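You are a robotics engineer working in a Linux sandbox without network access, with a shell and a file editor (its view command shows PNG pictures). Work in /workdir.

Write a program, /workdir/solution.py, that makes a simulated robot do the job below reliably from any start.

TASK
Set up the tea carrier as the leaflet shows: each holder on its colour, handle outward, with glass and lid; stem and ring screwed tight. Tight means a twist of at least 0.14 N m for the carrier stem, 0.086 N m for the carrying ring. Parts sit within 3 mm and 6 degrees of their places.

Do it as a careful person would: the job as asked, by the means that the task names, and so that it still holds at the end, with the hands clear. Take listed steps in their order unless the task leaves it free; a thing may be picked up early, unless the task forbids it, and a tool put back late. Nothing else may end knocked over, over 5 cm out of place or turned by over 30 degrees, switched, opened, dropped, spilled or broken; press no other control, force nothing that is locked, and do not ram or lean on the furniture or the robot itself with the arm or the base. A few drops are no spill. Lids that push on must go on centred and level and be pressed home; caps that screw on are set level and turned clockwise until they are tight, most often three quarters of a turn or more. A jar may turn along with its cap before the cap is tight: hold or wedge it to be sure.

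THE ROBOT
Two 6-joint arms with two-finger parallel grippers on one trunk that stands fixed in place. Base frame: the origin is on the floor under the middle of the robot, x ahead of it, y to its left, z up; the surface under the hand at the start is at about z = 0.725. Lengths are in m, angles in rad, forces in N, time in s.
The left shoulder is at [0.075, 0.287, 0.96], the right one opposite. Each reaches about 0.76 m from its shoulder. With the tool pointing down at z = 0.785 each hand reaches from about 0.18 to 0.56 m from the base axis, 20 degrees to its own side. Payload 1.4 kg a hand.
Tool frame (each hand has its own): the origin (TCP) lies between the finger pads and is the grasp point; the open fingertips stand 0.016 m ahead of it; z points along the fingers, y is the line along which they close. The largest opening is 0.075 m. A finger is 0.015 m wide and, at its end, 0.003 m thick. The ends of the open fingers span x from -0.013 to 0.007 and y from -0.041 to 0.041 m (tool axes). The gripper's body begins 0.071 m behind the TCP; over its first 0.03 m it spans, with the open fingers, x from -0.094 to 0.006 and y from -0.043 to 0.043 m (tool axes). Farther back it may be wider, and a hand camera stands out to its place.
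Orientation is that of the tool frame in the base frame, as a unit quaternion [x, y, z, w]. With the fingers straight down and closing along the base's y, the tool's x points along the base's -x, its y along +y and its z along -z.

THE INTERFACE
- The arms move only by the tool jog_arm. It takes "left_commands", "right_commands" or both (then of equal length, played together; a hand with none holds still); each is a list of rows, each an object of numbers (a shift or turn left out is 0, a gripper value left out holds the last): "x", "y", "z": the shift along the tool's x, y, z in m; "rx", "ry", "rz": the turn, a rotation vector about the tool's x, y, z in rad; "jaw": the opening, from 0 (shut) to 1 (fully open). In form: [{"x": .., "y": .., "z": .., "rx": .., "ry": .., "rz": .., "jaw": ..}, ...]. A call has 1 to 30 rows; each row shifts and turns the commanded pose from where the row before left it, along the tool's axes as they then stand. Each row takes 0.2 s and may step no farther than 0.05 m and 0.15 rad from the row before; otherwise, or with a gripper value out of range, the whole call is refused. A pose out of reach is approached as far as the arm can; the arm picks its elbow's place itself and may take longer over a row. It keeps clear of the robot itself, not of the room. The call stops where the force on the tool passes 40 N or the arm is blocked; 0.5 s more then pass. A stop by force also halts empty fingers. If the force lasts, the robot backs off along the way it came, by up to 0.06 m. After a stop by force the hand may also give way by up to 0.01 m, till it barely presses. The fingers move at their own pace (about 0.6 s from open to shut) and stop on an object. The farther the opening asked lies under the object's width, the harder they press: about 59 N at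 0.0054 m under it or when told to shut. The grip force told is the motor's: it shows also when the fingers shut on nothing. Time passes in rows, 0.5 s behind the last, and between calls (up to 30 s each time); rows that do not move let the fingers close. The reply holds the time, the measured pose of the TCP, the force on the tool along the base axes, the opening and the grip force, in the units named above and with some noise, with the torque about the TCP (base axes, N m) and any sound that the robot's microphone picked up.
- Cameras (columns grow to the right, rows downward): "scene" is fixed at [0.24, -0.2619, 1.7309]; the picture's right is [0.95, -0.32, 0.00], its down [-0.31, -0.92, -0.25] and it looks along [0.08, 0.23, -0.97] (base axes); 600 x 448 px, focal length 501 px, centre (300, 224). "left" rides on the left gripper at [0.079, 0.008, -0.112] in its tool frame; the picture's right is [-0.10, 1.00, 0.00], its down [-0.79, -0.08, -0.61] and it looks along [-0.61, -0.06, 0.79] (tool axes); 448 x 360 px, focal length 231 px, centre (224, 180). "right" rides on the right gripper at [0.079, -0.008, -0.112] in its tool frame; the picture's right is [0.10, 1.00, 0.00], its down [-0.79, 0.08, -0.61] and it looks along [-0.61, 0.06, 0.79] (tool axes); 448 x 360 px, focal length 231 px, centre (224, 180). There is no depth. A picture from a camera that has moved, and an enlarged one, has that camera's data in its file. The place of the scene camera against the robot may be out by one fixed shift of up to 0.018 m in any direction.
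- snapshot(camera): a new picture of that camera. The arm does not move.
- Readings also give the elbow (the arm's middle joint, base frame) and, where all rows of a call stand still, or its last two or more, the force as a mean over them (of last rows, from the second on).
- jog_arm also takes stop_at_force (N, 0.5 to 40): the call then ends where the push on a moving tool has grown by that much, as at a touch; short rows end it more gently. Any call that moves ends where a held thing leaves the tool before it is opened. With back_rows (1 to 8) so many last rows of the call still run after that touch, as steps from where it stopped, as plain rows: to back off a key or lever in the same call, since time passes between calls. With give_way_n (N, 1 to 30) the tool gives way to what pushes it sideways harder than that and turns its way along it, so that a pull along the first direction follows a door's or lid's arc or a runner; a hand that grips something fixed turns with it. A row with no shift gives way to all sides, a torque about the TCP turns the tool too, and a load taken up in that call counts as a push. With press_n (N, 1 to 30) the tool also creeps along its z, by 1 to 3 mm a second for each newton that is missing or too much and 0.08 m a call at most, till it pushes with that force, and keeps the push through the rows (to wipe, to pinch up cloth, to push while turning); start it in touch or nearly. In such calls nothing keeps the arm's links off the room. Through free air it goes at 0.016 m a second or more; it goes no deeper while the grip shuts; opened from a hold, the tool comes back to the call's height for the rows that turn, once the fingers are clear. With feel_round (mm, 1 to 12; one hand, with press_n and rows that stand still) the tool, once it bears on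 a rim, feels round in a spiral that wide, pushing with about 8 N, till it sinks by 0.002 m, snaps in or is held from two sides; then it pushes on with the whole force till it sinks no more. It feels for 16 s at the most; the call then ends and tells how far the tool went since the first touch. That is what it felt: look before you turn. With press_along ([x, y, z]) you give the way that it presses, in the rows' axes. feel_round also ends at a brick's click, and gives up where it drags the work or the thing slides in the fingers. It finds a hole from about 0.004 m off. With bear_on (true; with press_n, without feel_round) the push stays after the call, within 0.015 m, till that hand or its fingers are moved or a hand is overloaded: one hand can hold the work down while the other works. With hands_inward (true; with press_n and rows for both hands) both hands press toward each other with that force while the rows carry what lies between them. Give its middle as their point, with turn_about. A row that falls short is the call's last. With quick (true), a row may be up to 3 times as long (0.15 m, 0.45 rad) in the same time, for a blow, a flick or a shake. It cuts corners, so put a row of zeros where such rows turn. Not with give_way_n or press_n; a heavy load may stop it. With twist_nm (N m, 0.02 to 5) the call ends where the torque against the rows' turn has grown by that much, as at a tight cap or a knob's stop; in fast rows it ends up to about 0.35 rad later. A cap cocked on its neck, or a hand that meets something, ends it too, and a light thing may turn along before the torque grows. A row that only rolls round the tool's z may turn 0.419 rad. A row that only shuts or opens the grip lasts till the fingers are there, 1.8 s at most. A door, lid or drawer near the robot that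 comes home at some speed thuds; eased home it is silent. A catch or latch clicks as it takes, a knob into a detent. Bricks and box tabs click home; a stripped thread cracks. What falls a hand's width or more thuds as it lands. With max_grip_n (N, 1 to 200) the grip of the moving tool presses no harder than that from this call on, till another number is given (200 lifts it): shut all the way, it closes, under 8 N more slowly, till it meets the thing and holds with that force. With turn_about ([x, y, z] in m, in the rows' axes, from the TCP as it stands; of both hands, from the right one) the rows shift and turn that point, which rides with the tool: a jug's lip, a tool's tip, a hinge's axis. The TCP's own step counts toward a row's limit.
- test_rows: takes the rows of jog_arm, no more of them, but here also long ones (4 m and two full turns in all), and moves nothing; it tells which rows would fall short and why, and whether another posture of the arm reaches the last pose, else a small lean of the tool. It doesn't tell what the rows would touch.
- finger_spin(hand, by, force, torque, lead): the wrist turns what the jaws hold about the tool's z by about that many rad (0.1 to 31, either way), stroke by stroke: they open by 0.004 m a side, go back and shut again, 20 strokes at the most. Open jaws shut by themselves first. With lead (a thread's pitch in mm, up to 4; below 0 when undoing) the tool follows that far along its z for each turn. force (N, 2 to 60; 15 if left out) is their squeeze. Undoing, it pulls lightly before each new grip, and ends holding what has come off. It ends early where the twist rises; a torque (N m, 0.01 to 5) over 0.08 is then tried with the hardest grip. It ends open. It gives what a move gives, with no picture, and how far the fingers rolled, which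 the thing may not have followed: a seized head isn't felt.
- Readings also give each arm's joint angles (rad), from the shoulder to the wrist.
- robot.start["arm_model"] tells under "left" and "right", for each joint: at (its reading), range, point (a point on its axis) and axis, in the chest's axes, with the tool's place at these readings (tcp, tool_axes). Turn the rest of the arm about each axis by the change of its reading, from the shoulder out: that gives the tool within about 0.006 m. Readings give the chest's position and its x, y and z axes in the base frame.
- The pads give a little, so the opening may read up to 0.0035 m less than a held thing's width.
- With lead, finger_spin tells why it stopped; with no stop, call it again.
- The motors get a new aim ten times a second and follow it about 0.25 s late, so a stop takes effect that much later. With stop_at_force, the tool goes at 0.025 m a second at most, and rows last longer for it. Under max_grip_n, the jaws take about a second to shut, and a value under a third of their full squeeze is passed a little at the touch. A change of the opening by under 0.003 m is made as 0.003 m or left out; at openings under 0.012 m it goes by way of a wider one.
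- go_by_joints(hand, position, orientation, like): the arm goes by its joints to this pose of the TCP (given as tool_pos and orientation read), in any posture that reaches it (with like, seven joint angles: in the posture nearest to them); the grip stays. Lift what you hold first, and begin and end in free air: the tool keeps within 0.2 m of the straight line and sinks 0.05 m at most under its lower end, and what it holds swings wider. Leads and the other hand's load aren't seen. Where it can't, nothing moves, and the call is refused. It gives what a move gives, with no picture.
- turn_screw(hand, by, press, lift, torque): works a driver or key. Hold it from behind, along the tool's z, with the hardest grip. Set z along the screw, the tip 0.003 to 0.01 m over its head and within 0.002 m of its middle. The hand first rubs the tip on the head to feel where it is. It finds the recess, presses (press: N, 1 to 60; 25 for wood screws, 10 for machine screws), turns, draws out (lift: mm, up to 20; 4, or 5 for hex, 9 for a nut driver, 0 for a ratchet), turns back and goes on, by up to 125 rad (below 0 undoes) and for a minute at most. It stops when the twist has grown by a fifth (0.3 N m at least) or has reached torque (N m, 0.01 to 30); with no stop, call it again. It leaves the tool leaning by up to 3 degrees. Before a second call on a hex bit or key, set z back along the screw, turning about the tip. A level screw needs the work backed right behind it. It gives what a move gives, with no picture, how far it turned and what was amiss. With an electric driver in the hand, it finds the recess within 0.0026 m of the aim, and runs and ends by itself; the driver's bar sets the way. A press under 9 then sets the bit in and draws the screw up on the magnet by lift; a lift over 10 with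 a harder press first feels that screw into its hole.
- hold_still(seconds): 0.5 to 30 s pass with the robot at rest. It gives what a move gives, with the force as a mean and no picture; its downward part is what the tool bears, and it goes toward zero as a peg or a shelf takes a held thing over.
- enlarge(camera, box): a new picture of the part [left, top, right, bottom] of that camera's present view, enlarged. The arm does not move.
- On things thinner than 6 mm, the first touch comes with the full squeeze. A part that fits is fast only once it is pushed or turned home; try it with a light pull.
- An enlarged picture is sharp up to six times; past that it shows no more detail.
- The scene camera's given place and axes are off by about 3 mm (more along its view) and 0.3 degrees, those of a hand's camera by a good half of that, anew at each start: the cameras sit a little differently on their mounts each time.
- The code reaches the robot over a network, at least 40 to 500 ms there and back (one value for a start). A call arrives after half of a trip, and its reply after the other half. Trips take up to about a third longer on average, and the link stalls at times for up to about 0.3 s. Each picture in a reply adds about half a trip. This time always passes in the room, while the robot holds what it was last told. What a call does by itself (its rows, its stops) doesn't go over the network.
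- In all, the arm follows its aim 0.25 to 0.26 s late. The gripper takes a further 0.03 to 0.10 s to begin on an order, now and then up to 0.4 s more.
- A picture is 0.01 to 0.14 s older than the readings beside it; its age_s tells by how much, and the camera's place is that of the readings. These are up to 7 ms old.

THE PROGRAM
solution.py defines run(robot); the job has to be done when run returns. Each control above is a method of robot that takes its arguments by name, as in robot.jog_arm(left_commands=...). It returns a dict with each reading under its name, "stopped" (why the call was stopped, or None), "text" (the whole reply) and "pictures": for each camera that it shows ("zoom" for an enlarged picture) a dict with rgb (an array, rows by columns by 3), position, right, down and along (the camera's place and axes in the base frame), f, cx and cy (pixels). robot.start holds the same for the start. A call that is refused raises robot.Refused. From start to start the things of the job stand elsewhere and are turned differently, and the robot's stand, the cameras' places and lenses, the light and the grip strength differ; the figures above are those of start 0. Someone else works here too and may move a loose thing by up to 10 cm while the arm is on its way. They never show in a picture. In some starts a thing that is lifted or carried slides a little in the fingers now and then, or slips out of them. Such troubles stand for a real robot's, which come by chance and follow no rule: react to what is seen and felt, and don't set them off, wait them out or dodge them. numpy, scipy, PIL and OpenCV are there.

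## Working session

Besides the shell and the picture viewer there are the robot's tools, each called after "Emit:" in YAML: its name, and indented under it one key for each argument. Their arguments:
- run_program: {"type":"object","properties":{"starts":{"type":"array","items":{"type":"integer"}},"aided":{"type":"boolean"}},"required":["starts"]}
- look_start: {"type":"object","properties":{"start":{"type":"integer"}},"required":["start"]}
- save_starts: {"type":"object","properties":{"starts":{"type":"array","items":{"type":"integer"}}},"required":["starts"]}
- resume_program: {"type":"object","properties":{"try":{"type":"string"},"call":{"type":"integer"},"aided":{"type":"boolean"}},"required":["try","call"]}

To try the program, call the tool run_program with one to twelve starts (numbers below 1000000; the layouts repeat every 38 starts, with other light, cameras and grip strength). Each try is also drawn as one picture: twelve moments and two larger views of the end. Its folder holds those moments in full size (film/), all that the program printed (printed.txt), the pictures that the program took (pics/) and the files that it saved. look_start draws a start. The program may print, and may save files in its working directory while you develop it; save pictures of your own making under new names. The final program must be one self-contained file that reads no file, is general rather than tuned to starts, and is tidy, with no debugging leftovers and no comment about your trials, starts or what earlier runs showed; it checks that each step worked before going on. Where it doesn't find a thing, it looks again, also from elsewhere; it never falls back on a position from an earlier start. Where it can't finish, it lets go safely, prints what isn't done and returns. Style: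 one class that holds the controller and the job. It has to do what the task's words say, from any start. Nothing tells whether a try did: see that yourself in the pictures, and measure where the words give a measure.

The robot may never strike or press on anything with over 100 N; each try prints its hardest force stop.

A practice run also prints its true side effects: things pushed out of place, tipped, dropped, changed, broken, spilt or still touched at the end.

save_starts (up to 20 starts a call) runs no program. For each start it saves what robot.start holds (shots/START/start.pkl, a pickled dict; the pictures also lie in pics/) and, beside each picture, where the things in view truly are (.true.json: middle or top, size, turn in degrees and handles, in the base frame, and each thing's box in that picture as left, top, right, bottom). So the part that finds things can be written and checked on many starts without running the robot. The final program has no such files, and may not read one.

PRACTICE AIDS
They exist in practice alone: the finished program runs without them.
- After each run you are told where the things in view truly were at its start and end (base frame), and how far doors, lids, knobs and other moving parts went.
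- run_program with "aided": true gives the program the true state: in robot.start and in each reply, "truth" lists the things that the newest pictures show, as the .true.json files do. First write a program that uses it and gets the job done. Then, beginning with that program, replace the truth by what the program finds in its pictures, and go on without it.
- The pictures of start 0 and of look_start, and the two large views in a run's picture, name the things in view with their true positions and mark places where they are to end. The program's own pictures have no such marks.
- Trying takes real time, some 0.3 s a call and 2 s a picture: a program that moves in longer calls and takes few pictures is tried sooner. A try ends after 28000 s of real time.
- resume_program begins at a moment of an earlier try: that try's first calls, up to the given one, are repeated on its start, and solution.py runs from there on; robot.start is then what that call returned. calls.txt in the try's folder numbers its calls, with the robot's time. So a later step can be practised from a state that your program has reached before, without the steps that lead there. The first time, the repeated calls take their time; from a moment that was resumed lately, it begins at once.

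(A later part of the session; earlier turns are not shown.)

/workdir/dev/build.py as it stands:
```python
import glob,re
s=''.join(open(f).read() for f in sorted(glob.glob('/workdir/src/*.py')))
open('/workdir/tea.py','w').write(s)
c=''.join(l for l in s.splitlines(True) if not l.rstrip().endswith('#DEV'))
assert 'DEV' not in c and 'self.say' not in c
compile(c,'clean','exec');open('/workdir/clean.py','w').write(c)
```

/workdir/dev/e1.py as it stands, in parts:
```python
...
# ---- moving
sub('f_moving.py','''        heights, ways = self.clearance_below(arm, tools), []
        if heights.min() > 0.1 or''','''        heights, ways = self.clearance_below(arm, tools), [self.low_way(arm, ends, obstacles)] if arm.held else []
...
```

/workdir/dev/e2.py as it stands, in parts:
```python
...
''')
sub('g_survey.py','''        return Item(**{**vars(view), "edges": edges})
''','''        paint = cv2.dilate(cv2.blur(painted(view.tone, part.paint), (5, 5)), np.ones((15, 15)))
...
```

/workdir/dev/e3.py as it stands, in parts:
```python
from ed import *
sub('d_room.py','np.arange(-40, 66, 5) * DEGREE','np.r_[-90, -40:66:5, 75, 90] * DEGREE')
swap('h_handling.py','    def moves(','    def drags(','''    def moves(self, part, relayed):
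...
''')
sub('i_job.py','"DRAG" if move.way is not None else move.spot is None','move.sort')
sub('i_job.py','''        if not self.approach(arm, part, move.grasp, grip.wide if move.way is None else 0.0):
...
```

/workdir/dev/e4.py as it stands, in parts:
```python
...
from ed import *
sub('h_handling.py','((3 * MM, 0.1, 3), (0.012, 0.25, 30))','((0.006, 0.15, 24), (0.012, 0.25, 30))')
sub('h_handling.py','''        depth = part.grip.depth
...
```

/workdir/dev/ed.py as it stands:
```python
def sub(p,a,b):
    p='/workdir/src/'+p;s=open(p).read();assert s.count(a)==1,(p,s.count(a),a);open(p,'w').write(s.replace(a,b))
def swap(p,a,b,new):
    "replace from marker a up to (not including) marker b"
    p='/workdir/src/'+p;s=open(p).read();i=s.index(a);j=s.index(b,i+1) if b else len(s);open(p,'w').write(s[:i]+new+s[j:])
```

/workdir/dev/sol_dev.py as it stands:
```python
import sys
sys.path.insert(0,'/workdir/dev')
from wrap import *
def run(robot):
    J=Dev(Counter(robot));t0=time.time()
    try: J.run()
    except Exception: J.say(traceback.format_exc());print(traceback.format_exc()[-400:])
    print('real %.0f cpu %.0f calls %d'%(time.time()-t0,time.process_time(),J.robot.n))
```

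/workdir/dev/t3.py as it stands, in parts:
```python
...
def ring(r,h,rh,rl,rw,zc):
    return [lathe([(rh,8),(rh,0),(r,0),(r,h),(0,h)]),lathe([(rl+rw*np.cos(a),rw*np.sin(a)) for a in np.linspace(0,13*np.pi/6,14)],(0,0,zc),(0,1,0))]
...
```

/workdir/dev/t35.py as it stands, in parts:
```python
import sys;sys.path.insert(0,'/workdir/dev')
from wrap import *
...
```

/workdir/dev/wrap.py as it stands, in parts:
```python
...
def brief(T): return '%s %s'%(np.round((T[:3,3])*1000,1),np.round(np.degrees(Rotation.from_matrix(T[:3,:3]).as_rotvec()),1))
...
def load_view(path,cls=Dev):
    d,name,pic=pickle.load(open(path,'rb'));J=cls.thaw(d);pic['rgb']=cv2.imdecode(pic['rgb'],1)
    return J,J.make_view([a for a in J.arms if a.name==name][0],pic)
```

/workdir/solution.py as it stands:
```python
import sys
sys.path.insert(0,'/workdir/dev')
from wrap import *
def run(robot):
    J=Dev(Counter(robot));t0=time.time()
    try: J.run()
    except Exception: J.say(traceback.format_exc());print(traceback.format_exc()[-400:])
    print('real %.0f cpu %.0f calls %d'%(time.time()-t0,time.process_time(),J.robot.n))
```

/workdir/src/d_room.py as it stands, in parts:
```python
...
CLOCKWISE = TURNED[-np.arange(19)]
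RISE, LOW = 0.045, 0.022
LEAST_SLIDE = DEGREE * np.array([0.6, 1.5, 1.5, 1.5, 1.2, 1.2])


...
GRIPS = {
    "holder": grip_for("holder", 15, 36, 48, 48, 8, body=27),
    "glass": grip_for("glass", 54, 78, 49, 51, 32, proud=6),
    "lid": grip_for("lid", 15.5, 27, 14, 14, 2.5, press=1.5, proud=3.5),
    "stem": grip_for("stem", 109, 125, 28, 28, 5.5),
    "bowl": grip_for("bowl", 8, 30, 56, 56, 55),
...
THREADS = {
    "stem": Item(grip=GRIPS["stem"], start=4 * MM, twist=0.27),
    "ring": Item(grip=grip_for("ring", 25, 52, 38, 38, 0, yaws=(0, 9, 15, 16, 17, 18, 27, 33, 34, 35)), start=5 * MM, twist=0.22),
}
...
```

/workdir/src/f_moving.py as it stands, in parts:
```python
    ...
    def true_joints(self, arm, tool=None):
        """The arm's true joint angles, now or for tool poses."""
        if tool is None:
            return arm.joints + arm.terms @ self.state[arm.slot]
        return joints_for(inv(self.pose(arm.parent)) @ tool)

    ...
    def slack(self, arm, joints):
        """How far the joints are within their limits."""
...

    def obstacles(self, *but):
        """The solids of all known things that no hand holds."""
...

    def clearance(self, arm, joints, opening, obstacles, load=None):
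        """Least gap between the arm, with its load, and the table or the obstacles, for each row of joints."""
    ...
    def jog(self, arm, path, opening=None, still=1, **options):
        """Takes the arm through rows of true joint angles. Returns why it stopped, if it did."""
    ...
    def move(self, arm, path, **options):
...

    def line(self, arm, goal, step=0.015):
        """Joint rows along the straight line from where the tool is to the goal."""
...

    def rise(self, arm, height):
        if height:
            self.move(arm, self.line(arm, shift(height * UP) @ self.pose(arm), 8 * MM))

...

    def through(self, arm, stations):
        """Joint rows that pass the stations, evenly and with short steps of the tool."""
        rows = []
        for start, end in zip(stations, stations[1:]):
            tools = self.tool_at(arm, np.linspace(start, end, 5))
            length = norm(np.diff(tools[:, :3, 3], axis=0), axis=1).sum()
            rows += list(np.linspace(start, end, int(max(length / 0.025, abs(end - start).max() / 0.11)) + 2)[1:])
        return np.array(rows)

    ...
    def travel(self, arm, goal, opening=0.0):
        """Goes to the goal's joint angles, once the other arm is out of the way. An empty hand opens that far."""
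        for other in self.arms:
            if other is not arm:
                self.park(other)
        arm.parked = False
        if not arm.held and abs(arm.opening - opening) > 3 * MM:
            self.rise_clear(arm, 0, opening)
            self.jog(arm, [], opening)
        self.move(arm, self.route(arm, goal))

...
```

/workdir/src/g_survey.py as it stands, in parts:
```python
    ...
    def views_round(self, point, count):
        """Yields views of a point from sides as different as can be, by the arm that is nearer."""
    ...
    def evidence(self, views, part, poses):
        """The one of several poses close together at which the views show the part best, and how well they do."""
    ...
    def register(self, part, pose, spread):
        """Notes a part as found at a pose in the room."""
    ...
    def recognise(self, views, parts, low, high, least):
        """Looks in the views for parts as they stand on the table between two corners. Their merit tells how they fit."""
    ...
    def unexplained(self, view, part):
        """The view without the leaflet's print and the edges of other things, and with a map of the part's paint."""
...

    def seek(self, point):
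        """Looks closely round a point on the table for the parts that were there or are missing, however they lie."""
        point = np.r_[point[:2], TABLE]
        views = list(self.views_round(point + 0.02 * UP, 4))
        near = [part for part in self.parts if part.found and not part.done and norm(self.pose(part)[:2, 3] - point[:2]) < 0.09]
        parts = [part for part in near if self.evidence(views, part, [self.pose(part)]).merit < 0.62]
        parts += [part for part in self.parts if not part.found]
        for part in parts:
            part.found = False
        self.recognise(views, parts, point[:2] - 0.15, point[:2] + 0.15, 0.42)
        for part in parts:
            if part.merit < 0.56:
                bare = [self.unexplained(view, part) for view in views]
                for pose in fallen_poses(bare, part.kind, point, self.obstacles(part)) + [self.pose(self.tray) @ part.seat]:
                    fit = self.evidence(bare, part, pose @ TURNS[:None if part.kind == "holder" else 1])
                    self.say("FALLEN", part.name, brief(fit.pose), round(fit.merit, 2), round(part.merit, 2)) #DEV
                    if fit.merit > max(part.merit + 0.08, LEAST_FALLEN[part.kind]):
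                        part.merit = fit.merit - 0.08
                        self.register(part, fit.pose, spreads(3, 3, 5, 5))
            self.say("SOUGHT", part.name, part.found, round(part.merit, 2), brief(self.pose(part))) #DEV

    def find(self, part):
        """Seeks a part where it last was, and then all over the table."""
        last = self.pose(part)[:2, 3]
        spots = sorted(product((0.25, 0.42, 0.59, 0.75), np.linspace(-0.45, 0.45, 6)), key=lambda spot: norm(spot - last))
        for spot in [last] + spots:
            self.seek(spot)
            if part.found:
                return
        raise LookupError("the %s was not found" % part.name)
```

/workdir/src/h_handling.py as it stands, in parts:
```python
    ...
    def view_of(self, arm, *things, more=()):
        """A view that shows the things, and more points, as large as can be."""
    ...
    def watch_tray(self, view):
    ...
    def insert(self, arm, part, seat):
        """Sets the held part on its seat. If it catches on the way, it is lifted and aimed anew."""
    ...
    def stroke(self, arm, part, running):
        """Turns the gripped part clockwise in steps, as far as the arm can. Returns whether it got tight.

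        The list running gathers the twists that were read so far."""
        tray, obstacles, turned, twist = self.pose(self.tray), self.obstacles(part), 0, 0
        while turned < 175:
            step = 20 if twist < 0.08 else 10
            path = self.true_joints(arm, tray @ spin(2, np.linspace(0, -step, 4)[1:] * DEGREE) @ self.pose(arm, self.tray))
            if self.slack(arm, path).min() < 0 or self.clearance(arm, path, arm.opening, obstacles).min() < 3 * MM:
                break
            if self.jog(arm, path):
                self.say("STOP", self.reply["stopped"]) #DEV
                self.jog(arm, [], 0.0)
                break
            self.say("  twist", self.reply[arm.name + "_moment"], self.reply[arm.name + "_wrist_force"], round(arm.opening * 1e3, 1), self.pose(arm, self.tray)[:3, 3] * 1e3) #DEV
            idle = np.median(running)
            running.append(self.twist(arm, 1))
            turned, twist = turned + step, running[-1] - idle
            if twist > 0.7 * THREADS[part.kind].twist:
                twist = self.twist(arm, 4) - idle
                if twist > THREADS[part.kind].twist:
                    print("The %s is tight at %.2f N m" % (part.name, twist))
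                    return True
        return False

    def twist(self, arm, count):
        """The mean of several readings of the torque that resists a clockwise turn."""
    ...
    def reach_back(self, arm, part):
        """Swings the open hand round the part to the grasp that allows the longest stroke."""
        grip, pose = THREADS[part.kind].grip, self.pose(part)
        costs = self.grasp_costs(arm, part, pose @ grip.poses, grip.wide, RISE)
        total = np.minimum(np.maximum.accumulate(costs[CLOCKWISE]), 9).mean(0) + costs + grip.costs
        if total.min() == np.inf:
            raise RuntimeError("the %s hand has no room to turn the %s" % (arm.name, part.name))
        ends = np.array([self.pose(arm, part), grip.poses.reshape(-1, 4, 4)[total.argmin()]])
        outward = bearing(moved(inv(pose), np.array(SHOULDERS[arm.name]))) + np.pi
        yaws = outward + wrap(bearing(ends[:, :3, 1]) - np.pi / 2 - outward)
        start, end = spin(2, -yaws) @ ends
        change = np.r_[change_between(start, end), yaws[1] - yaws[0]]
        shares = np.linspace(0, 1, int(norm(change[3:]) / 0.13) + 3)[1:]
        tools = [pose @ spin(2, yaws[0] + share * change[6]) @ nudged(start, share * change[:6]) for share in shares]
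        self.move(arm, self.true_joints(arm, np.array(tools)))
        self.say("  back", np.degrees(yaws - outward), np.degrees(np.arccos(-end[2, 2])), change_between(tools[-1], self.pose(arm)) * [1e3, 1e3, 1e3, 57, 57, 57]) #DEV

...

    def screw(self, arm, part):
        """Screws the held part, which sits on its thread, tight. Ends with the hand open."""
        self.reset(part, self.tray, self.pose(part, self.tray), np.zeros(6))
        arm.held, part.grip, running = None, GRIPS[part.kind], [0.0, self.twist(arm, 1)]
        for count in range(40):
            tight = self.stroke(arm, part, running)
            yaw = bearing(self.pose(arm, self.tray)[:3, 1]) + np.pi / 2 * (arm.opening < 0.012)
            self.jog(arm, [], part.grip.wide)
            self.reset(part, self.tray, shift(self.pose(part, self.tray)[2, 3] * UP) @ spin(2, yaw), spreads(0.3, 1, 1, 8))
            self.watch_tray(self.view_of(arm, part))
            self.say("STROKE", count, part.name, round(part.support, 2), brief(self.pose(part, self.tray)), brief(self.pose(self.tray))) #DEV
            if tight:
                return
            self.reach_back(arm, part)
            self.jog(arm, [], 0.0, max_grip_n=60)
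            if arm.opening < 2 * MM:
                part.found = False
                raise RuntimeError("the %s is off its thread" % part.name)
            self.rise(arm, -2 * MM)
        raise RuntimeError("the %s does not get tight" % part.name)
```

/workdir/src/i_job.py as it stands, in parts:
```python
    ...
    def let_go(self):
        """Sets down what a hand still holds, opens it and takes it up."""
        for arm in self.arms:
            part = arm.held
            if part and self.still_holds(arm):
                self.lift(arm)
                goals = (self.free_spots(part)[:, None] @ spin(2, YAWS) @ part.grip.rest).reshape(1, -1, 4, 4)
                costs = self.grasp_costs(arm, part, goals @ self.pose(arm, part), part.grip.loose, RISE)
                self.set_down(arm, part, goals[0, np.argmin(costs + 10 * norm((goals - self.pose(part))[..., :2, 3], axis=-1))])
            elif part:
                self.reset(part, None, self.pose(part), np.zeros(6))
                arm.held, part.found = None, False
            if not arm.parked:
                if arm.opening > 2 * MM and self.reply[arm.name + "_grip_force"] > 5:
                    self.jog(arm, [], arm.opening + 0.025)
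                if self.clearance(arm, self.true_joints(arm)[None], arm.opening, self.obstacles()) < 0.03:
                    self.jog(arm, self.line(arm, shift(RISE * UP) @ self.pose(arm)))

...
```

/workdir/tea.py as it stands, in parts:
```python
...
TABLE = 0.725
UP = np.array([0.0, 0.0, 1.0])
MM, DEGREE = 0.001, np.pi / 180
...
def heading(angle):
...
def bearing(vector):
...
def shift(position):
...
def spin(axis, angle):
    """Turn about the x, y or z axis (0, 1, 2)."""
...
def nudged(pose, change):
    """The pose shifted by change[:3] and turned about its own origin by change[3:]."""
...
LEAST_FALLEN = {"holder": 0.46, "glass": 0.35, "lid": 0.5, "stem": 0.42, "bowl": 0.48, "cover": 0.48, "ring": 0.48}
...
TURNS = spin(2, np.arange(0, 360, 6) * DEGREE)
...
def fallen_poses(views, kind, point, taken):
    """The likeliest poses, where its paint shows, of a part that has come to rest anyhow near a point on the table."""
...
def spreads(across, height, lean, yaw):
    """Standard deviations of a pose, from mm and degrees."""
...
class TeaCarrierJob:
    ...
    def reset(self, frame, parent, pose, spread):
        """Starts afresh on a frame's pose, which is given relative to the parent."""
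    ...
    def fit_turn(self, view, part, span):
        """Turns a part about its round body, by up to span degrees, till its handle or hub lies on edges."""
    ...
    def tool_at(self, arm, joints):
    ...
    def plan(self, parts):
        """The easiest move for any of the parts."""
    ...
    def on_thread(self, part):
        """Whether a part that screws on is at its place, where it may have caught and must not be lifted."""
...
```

```bash
cd /workdir; cp -r src dev/src_031; cat > /tmp/e.py <<'E'
import sys;sys.path.insert(0,'/workdir/dev')
from ed import *
swap('f_moving.py','    def rise(self, arm, height):','    def through(','''    def way_up(self, arm, height):
        """Joint rows that take the tool straight up. It leans outward as far as the arm's limits demand."""
        now, heights = self.true_joints(arm), np.linspace(0, height, int(abs(height) / (6 * MM)) + 2)
        tools = [nudged(self.pose(arm), np.r_[0, 0, 0, lean * heading(now[0] - np.pi / 2)]) for lean in np.arange(0, 0.5, 0.01)]
        joints = self.true_joints(arm, shift(np.outer(heights, UP))[:, None] @ tools)
        return joints[range(len(heights)), (self.slack(arm, joints) > min(self.slack(arm, now), 0) - 0.005).argmax(1)][1:]

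    def rise(self, arm, height):
        self.move(arm, self.way_up(arm, height))

    def rise_clear(self, arm, least, opening):
        """Rises by least or more, till the hand at that opening and its load are clear of the things round them."""
        rows = np.vstack([self.true_joints(arm), self.way_up(arm, 0.09)])
        high_enough = np.linspace(0, 0.09, len(rows)) >= least
        last = np.argmax(np.minimum(self.clearance(arm, rows, opening, self.obstacles(), arm.held), 0.012) + high_enough)
        if last:
            self.move(arm, rows[1:last + 1])

''')
sub('f_moving.py','''        if not arm.held and abs(arm.opening - opening) > 3 * MM:
            self.rise_clear(arm, 0, opening)
            self.jog(arm, [], opening)
''','''        before = arm.opening
        if not arm.held and abs(before - opening) > 3 * MM:
            self.rise_clear(arm, 0, opening)
            self.jog(arm, [], opening)
            if arm.opening > 1.1 * opening + 1.5 * MM:
                self.jog(arm, [], max(before, arm.opening + 0.01))
                self.rise(arm, LOW)
                raise RuntimeError("something is between the %s fingers" % arm.name)
''')
sub('i_job.py',"self.jog(arm, self.line(arm, shift(RISE * UP) @ self.pose(arm)))","self.jog(arm, self.way_up(arm, RISE))")
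sub('h_handling.py','''            if self.slack(arm, path).min() < 0 or self.clearance(arm, path, arm.opening, obstacles).min() < 3 * MM:
                break
''','''            cramped = self.slack(arm, path).min() < 0 or self.clearance(arm, path, arm.opening, obstacles).min() < 3 * MM
            if cramped or (turned >= 60 and path[-1, 2] < STRETCHED):
                break
''')
sub('d_room.py',"RISE, LOW = 0.045, 0.022\n","RISE, LOW = 0.045, 0.022\nSTRETCHED = -47 * DEGREE\n")
sub('h_handling.py','''        shares = np.linspace(0, 1, int(norm(change[3:]) / 0.13) + 3)[1:]
        tools = [pose @ spin(2, yaws[0] + share * change[6]) @ nudged(start, share * change[:6]) for share in shares]
        self.move(arm, self.true_joints(arm, np.array(tools)))
''','''        shares = np.linspace(0, 1, int(norm(change[3:]) / 0.13) + 5)[1:]
        tools = np.array([pose @ spin(2, yaws[0] + share * change[6]) @ nudged(start, share * change[:6]) for share in shares])
        for stage in (tools[:-3], tools[-3:]):
            self.move(arm, self.true_joints(arm, stage))
''')
sub('h_handling.py','''        """Swings the open hand round the part to the grasp that allows the longest stroke."""''',
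'''        """Swings the open hand round the part to the grasp that allows the longest stroke.

        The arm's sag changes on the way, so the last stage starts from new readings."""''')
swap('h_handling.py','    def screw(self, arm, part):',None,'''    def regrip(self, arm, part):
        """Takes a part on its thread anew for the next stroke. If the fingers miss, it is looked at again."""
        for _ in range(3):
            self.reach_back(arm, part)
            self.jog(arm, [], 0.0, max_grip_n=60)
            if arm.opening > 2 * MM:
                return self.rise(arm, -2 * MM)
            self.say("EMPTY") #DEV
            self.jog(arm, [], part.grip.wide)
            view = self.view_of(arm, part)
            self.watch_tray(view)
            self.fit_turn(view, part, 90)
            if not part.support:
                break
        part.found = False
        raise RuntimeError("the fingers do not find the %s on its thread" % part.name)

    def screw(self, arm, part):
        """Screws the held part, which sits on its thread, tight. Ends with the hand open."""
        self.reset(part, self.tray, self.pose(part, self.tray), np.zeros(6))
        arm.held, part.grip, running = None, GRIPS[part.kind], [0.0, self.twist(arm, 1)]
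        for _ in range(60):
            tight = self.stroke(arm, part, running)
            yaw = bearing(self.pose(arm, self.tray)[:3, 1]) + np.pi / 2 * (arm.opening < 0.012)
            self.jog(arm, [], part.grip.wide)
            self.reset(part, self.tray, shift(self.pose(part, self.tray)[2, 3] * UP) @ spin(2, yaw), spreads(0.3, 1, 1, 8))
            self.watch_tray(self.view_of(arm, part))
            self.say("STROKE", _, part.name, round(part.support, 2), brief(self.pose(part, self.tray)), brief(self.pose(self.tray))) #DEV
            if tight:
                return
            self.regrip(arm, part)
        raise RuntimeError("the %s does not get tight" % part.name)
''')
swap('g_survey.py','    def seek(self, point):',None,'''    def seek(self, point):
        """Looks closely round a point for the parts that were there or are missing, however they lie."""
        views, foot = list(self.views_round(point + 0.02 * UP, 4)), np.r_[point[:2], TABLE]
        near = [part for part in self.parts if part.found and not part.done and norm(self.pose(part)[:3, 3] - point) < 0.09]
        parts = [part for part in near if self.evidence(views, part, [self.pose(part)]).merit < 0.62]
        parts += [part for part in self.parts if not part.found]
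        for part in parts:
            part.found = False
        self.recognise(views, parts, foot[:2] - 0.15, foot[:2] + 0.15, 0.42)
        for part in parts:
            if part.merit < 0.56:
                bare = [self.unexplained(view, part) for view in views]
                heights = (0, 2.5 * MM, 5 * MM) if part.kind in THREADS else [0]
                seats = [self.pose(self.tray) @ shift(height * UP) @ part.seat for height in heights]
                for pose in fallen_poses(bare, part.kind, foot, self.obstacles(part)) + seats:
                    turned = part.kind == "holder" or (part is self.ring and pose[2, 2] > 0.95)
                    fit = self.evidence(bare, part, pose @ TURNS[:None if turned else 1])
                    self.say("FALLEN", part.name, brief(fit.pose), round(fit.merit, 2), round(part.merit, 2)) #DEV
                    if fit.merit > max(part.merit + 0.08, LEAST_FALLEN[part.kind]):
                        part.merit = fit.merit - 0.08
                        self.register(part, fit.pose, spreads(3, 3, 5, 5))
            self.say("SOUGHT", part.name, part.found, round(part.merit, 2), brief(self.pose(part))) #DEV

    def find(self, part):
        """Seeks a part where it last was, on the tray or beneath the hand, and then all over the table."""
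        last = self.pose(part)[:3, 3]
        spots = product((0.25, 0.42, 0.59, 0.75), np.linspace(-0.45, 0.45, 6), [TABLE])
        spots = [np.r_[last[:2], TABLE]] + sorted(map(np.array, spots), key=lambda spot: norm(spot - last))
        for spot in [last] * bool(last[2] > TABLE + 0.07 and norm(self.pose(part, self.tray)[:3, 3] - part.seat[:3, 3]) < 0.02) + spots:
            self.seek(spot)
            if part.found:
                return
        raise LookupError("the %s was not found" % part.name)

''')
E
python /tmp/e.py; python dev/build.py; awk '$1>=896 && $1<=925' runs/031_start40/log.txt | sed 's/  */ /g' | cut -c1-220 | head -50; python dev/up.py 031_52 JUDGED FALLEN | tail -40
```

```text
897 t1934 follow 897 [402, 402, 406, 410, 296, 369, 240, 301, 401, 298, 395, 301, 248, 410] 0.7s tray:0.63 [-0.3 4.3 -1.1]
901 t1948 follow 901 [966, 1020] 0.4s tray:0.74 [-2.6 3.2 -0.2] holder:0.49 [-2.5 3.3 -0.4] holder:0.70 [-2.6 3.3 -0.3] holder:0.54 [-2.7 3.2 -0.1] glass:0.47 [-2.5 3.3 -0.4] glass:0.61 [-2.7 3.2 -0.1] lid:0.81 [-2.4 3. 
903 t1952 follow 903 [925, 931] 0.4s tray:0.70 [-0.3 0.7 -0.3] holder:0.52 [-0.2 0.7 -0.3] holder:0.44 [-0.3 0.8 -0.4] holder:0.43 [-0.4 0.8 -0.4] holder:0.65 [-0.4 0.7 -0.3] glass:0.52 [-0.2 0.7 -0.3] glass:0.43 [-0.3 0
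905 t1956 follow 905 [1030, 1052] 0.4s tray:0.75 [-1.1 -0.3 -0.5] holder:0.40 [-1.1 -0.3 -0.6] holder:0.52 [-1.1 -0.3 -0.6] holder:0.55 [-1.1 -0.3 -0.6] glass:0.55 [-1.1 -0.3 -0.5] glass:0.54 [-1.1 -0.3 -0.6] glass:0.60 
914 t1976 FALLEN ring [ 370.5 -126.9 743.6] [-5. -4.8 38.8] 0.26 0.0
914 t1976 FALLEN ring [ 372.1 -127.2 745. ] [-6. -5.9 38.7] 0.25 0.0
914 t1976 FALLEN ring [ 371.6 -128.1 746.1] [ -6.4 -10.2 31.5] 0.26 0.0
914 t1976 FALLEN ring [ 370.4 -128. 746.7] [-6.3 -2.2 15.1] 0.26 0.0
914 t1976 FALLEN ring [ 392.6 -144.9 903.2] [ 0. -0. 179.8] 0.0 0.0
914 t1976 SOUGHT ring False 0.0 [ 392.8 -145.2 906.9] [ 0.8 -0.3 62.3]
923 t2027 ring (2, 182) 0.19550191 0.1625495064745909
923 t2027 FALLEN ring [ 390.6 -163.1 733.7] [ 6.1 -3.6 93.8] 0.15 0.0
923 t2027 FALLEN ring [ 392.9 -162.4 730.7] [ 3.5 -5.9 93. ] 0.15 0.0
923 t2027 FALLEN ring [ 399.6 -169.2 749. ] [ 6.4 -8.2 103.7] 0.16 0.0
923 t2027 FALLEN ring [ 411.2 -156.2 724.7] [-12.8 0.1 156.7] 0.08 0.0
923 t2027 FALLEN ring [ 392.6 -144.9 903.2] [ 0. -0. 179.8] 0.27 0.0
923 t2027 SOUGHT ring False 0.0 [ 392.8 -145.2 906.9] [ 0.8 -0.3 62.3]
1190 SOUGHT ring False 0.0 [365.6 -112. 904.2] [0.1 0.1 58.6]
1199 SOUGHT ring False 0.0 [365.6 -112. 904.2] [0.1 0.1 58.6]
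1207 SOUGHT ring False 0.0 [365.6 -112. 904.2] [0.1 0.1 58.6]
1216 SOUGHT ring True 0.4 [886.5 -356.5 730.4] [90.8 9.8 -24.2]
1216 PLAN ring left inf seat 78.75
1216 MISHAP no hand can bring the ring to its
1232 SOUGHT ring True 0.49 [870.4 -500.7 735.2] [-43.2 -122.8 -112.3]
1232 PLAN ring left inf seat 86.68
1232 MISHAP no hand can bring the ring to its
1248 SOUGHT ring False 0.0 [870.4 -500.7 735.2] [-43.2 -122.8 -112.3]
1256 SOUGHT ring False 0.0 [870.4 -500.7 735.2] [-43.2 -122.8 -112.3]
1264 SOUGHT ring False 0.0 [870.4 -500.7 735.2] [-43.2 -122.8 -112.3]
1272 SOUGHT ring False 0.0 [870.4 -500.7 735.2] [-43.2 -122.8 -112.3]
1280 SOUGHT ring False 0.0 [870.4 -500.7 735.2] [-43.2 -122.8 -112.3]
1288 SOUGHT ring False 0.0 [870.4 -500.7 735.2] [-43.2 -122.8 -112.3]
1296 SOUGHT ring False 0.0 [870.4 -500.7 735.2] [-43.2 -122.8 -112.3]
1304 SOUGHT ring False 0.0 [870.4 -500.7 735.2] [-43.2 -122.8 -112.3]
1312 SOUGHT ring False 0.0 [870.4 -500.7 735.2] [-43.2 -122.8 -112.3]
1321 SOUGHT ring False 0.0 [870.4 -500.7 735.2] [-43.2 -122.8 -112.3]
1330 SOUGHT ring False 0.0 [870.4 -500.7 735.2] [-43.2 -122.8 -112.3]
1339 SOUGHT ring False 0.0 [870.4 -500.7 735.2] [-43.2 -122.8 -112.3]
1348 SOUGHT ring False 0.0 [870.4 -500.7 735.2] [-43.2 -122.8 -112.3]
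1351 ROUTE 38 0.01 0.01
1354 ROUTE 37 0.01 0.01
1357 ROUTE 21 0.01 0.01
1360 SOUGHT ring False 0.0 [870.4 -500.7 735.2] [-43.2 -122.8 -112.3]
1371 SOUGHT ring False 0.0 [870.4 -500.7 735.2] [-43.2 -122.8 -112.3]
1380 SOUGHT ring False 0.0 [870.4 -500.7 735.2] [-43.2 -122.8 -112.3]
1389 SOUGHT ring False 0.0 [870.4 -500.7 735.2] [-43.2 -122.8 -112.3]
1397 SOUGHT ring False 0.0 [870.4 -500.7 735.2] [-43.2 -122.8 -112.3]
1405 SOUGHT ring False 0.0 [870.4 -500.7 735.2] [-43.2 -122.8 -112.3]
1414 SOUGHT ring False 0.0 [870.4 -500.7 735.2] [-43.2 -122.8 -112.3]
1422 SOUGHT ring False 0.0 [870.4 -500.7 735.2] [-43.2 -122.8 -112.3]
1424 ROUTE 36 0.01 0.01
1428 ROUTE 26 0.01 0.01
1431 SOUGHT ring False 0.0 [870.4 -500.7 735.2] [-43.2 -122.8 -112.3]
1439 SOUGHT ring False 0.0 [870.4 -500.7 735.2] [-43.2 -122.8 -112.3]
1447 SOUGHT ring False 0.0 [870.4 -500.7 735.2] [-43.2 -122.8 -112.3]
1456 SOUGHT ring False 0.0 [870.4 -500.7 735.2] [-43.2 -122.8 -112.3]
1456 STOPPED Traceback (most recent call last):
```

```bash
cd /workdir; cat > /tmp/e.py <<'E'
import sys;sys.path.insert(0,'/workdir/dev')
from ed import *
swap('g_survey.py','    def find(self, part):',None,'''    def find(self, part):
        """Seeks a part where it last was and at its seat, and then all over the table."""
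        last, seat = self.pose(part)[:3, 3], (self.pose(self.tray) @ part.seat)[:3, 3]
        for spots in ([np.r_[last[:2], TABLE], seat], product((0.25, 0.42, 0.59, 0.75), np.linspace(-0.45, 0.45, 6), [TABLE])):
            for spot in sorted(map(np.array, spots), key=lambda spot: norm(spot - last)):
                self.seek(spot)
                if part.found:
                    return
        raise LookupError("the %s was not found" % part.name)

''')
E
python /tmp/e.py; python dev/build.py; cat > dev/t36.py <<'E'
import sys;sys.path.insert(0,'/workdir/dev')
from wrap import *
for run,ns in (('40',(901,903,905)),('52',(1029,1031,1033))):
    vs=[]
    for n in ns:
        J,v=load_view('/workdir/runs/031_start%s/views/%04d.pkl'%(run,n));J.say=lambda *a:None;J.watch_tray(v);vs.append(v)
    J.say=print;J.views_round=lambda p,c:vs
    t=time.time();J.seek((J.pose(J.tray)@J.ring.seat)[:3,3]);print(time.time()-t,J.on_thread(J.ring))
    m=J.plan([J.ring]);print(m.cost,m.arm.name,m.sort)
J,v=load_view('/workdir/runs/031_start41/views/1045.pkl');a=v.arm
r=J.way_up(a,RISE);print(np.degrees(r));print([brief(T) for T in J.tool_at(a,r[[0,-1]])],brief(J.pose(a)))
print(J.way_up(a,-.002).shape,J.way_up(a,0.001).shape)
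E
python dev/t36.py
```

```text
FALLEN ring [ 380.7 -148.8  775.6] [ 4.5 -7.3 21. ] 0.27 0.0
FALLEN ring [ 417.2 -148.   727.5] [0. 0. 0.] 0.2 0.0
FALLEN ring [ 412.4 -149.4  730.6] [  11.4   -6.9 -164.8] 0.23 0.0
FALLEN ring [ 380.6 -150.7  773.2] [   2.9    7.2 -139.8] 0.23 0.0
FALLEN ring [ 392.6 -144.9  903.2] [ 0.   0.  59.8] 0.67 0.0
FALLEN ring [ 392.6 -144.9  905.7] [  -0.     0.  -120.2] 0.68 0.59
FALLEN ring [ 392.6 -144.9  908.2] [ 0.   0.  59.8] 0.7 0.6
SOUGHT ring True 0.62 [ 392.6 -144.9  908.2] [ 0.   0.  59.8]
23.47069478034973 True
0.4339058836768102 right seat
ring (291, 234) 0.15440197 0.1060694264001157
FALLEN ring [ 401.3 -114.   718.1] [  -0.   -0. -160.] 0.17 0.0
FALLEN ring [ 335.5 -126.6  799.9] [-6.  -1.3  4.9] 0.25 0.0
FALLEN ring [ 338. -116.  789.] [  -5.9   13.6 -166.3] 0.27 0.0
FALLEN ring [ 381.7 -113.8  742.3] [ -1.4  -0.6 168. ] 0.16 0.0
FALLEN ring [ 365.6 -112.   903.1] [ 0.1  0.  67.7] 0.61 0.0
FALLEN ring [ 365.6 -112.   905.6] [ 0.1  0.  67.7] 0.61 0.53
FALLEN ring [ 365.6 -112.   908.1] [ 0.1  0.  67.7] 0.6 0.53
SOUGHT ring True 0.53 [ 365.6 -112.   903.1] [ 0.1  0.  67.7]
22.588801622390747 True
0.320835314941129 right seat
[[ 40.    45.18 -40.29  -6.15 -23.34 -87.38]
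 [ 39.99  44.64 -40.63  -5.85 -23.34 -87.37]
 [ 39.98  44.12 -41.02  -5.52 -23.34 -87.37]
 [ 39.97  43.64 -41.45  -5.17 -23.34 -87.37]
 [ 39.96  42.28 -40.34  -6.07 -23.34 -87.38]
 [ 39.96  41.84 -40.86  -5.68 -23.34 -87.38]
 [ 39.95  41.43 -41.44  -5.28 -23.34 -87.37]
 [ 39.94  40.15 -40.45  -6.12 -23.34 -87.38]]
['[425.8 -27.5 946.5] [ 63.6 143.8 -12.7]', '[425.8 -27.5 985.8] [ 64.2 141.5  -6.3]'] [425.8 -27.5 940.8] [ 63.5 144.3 -14.1]
(1, 6) (1, 6)
```

```bash
cd /workdir; cp dev/sol_dev.py solution.py; df -h . | tail -1; du -sh runs
```

```text
/dev/vda        252G   11G   71G  13% /
8.8G	runs
```

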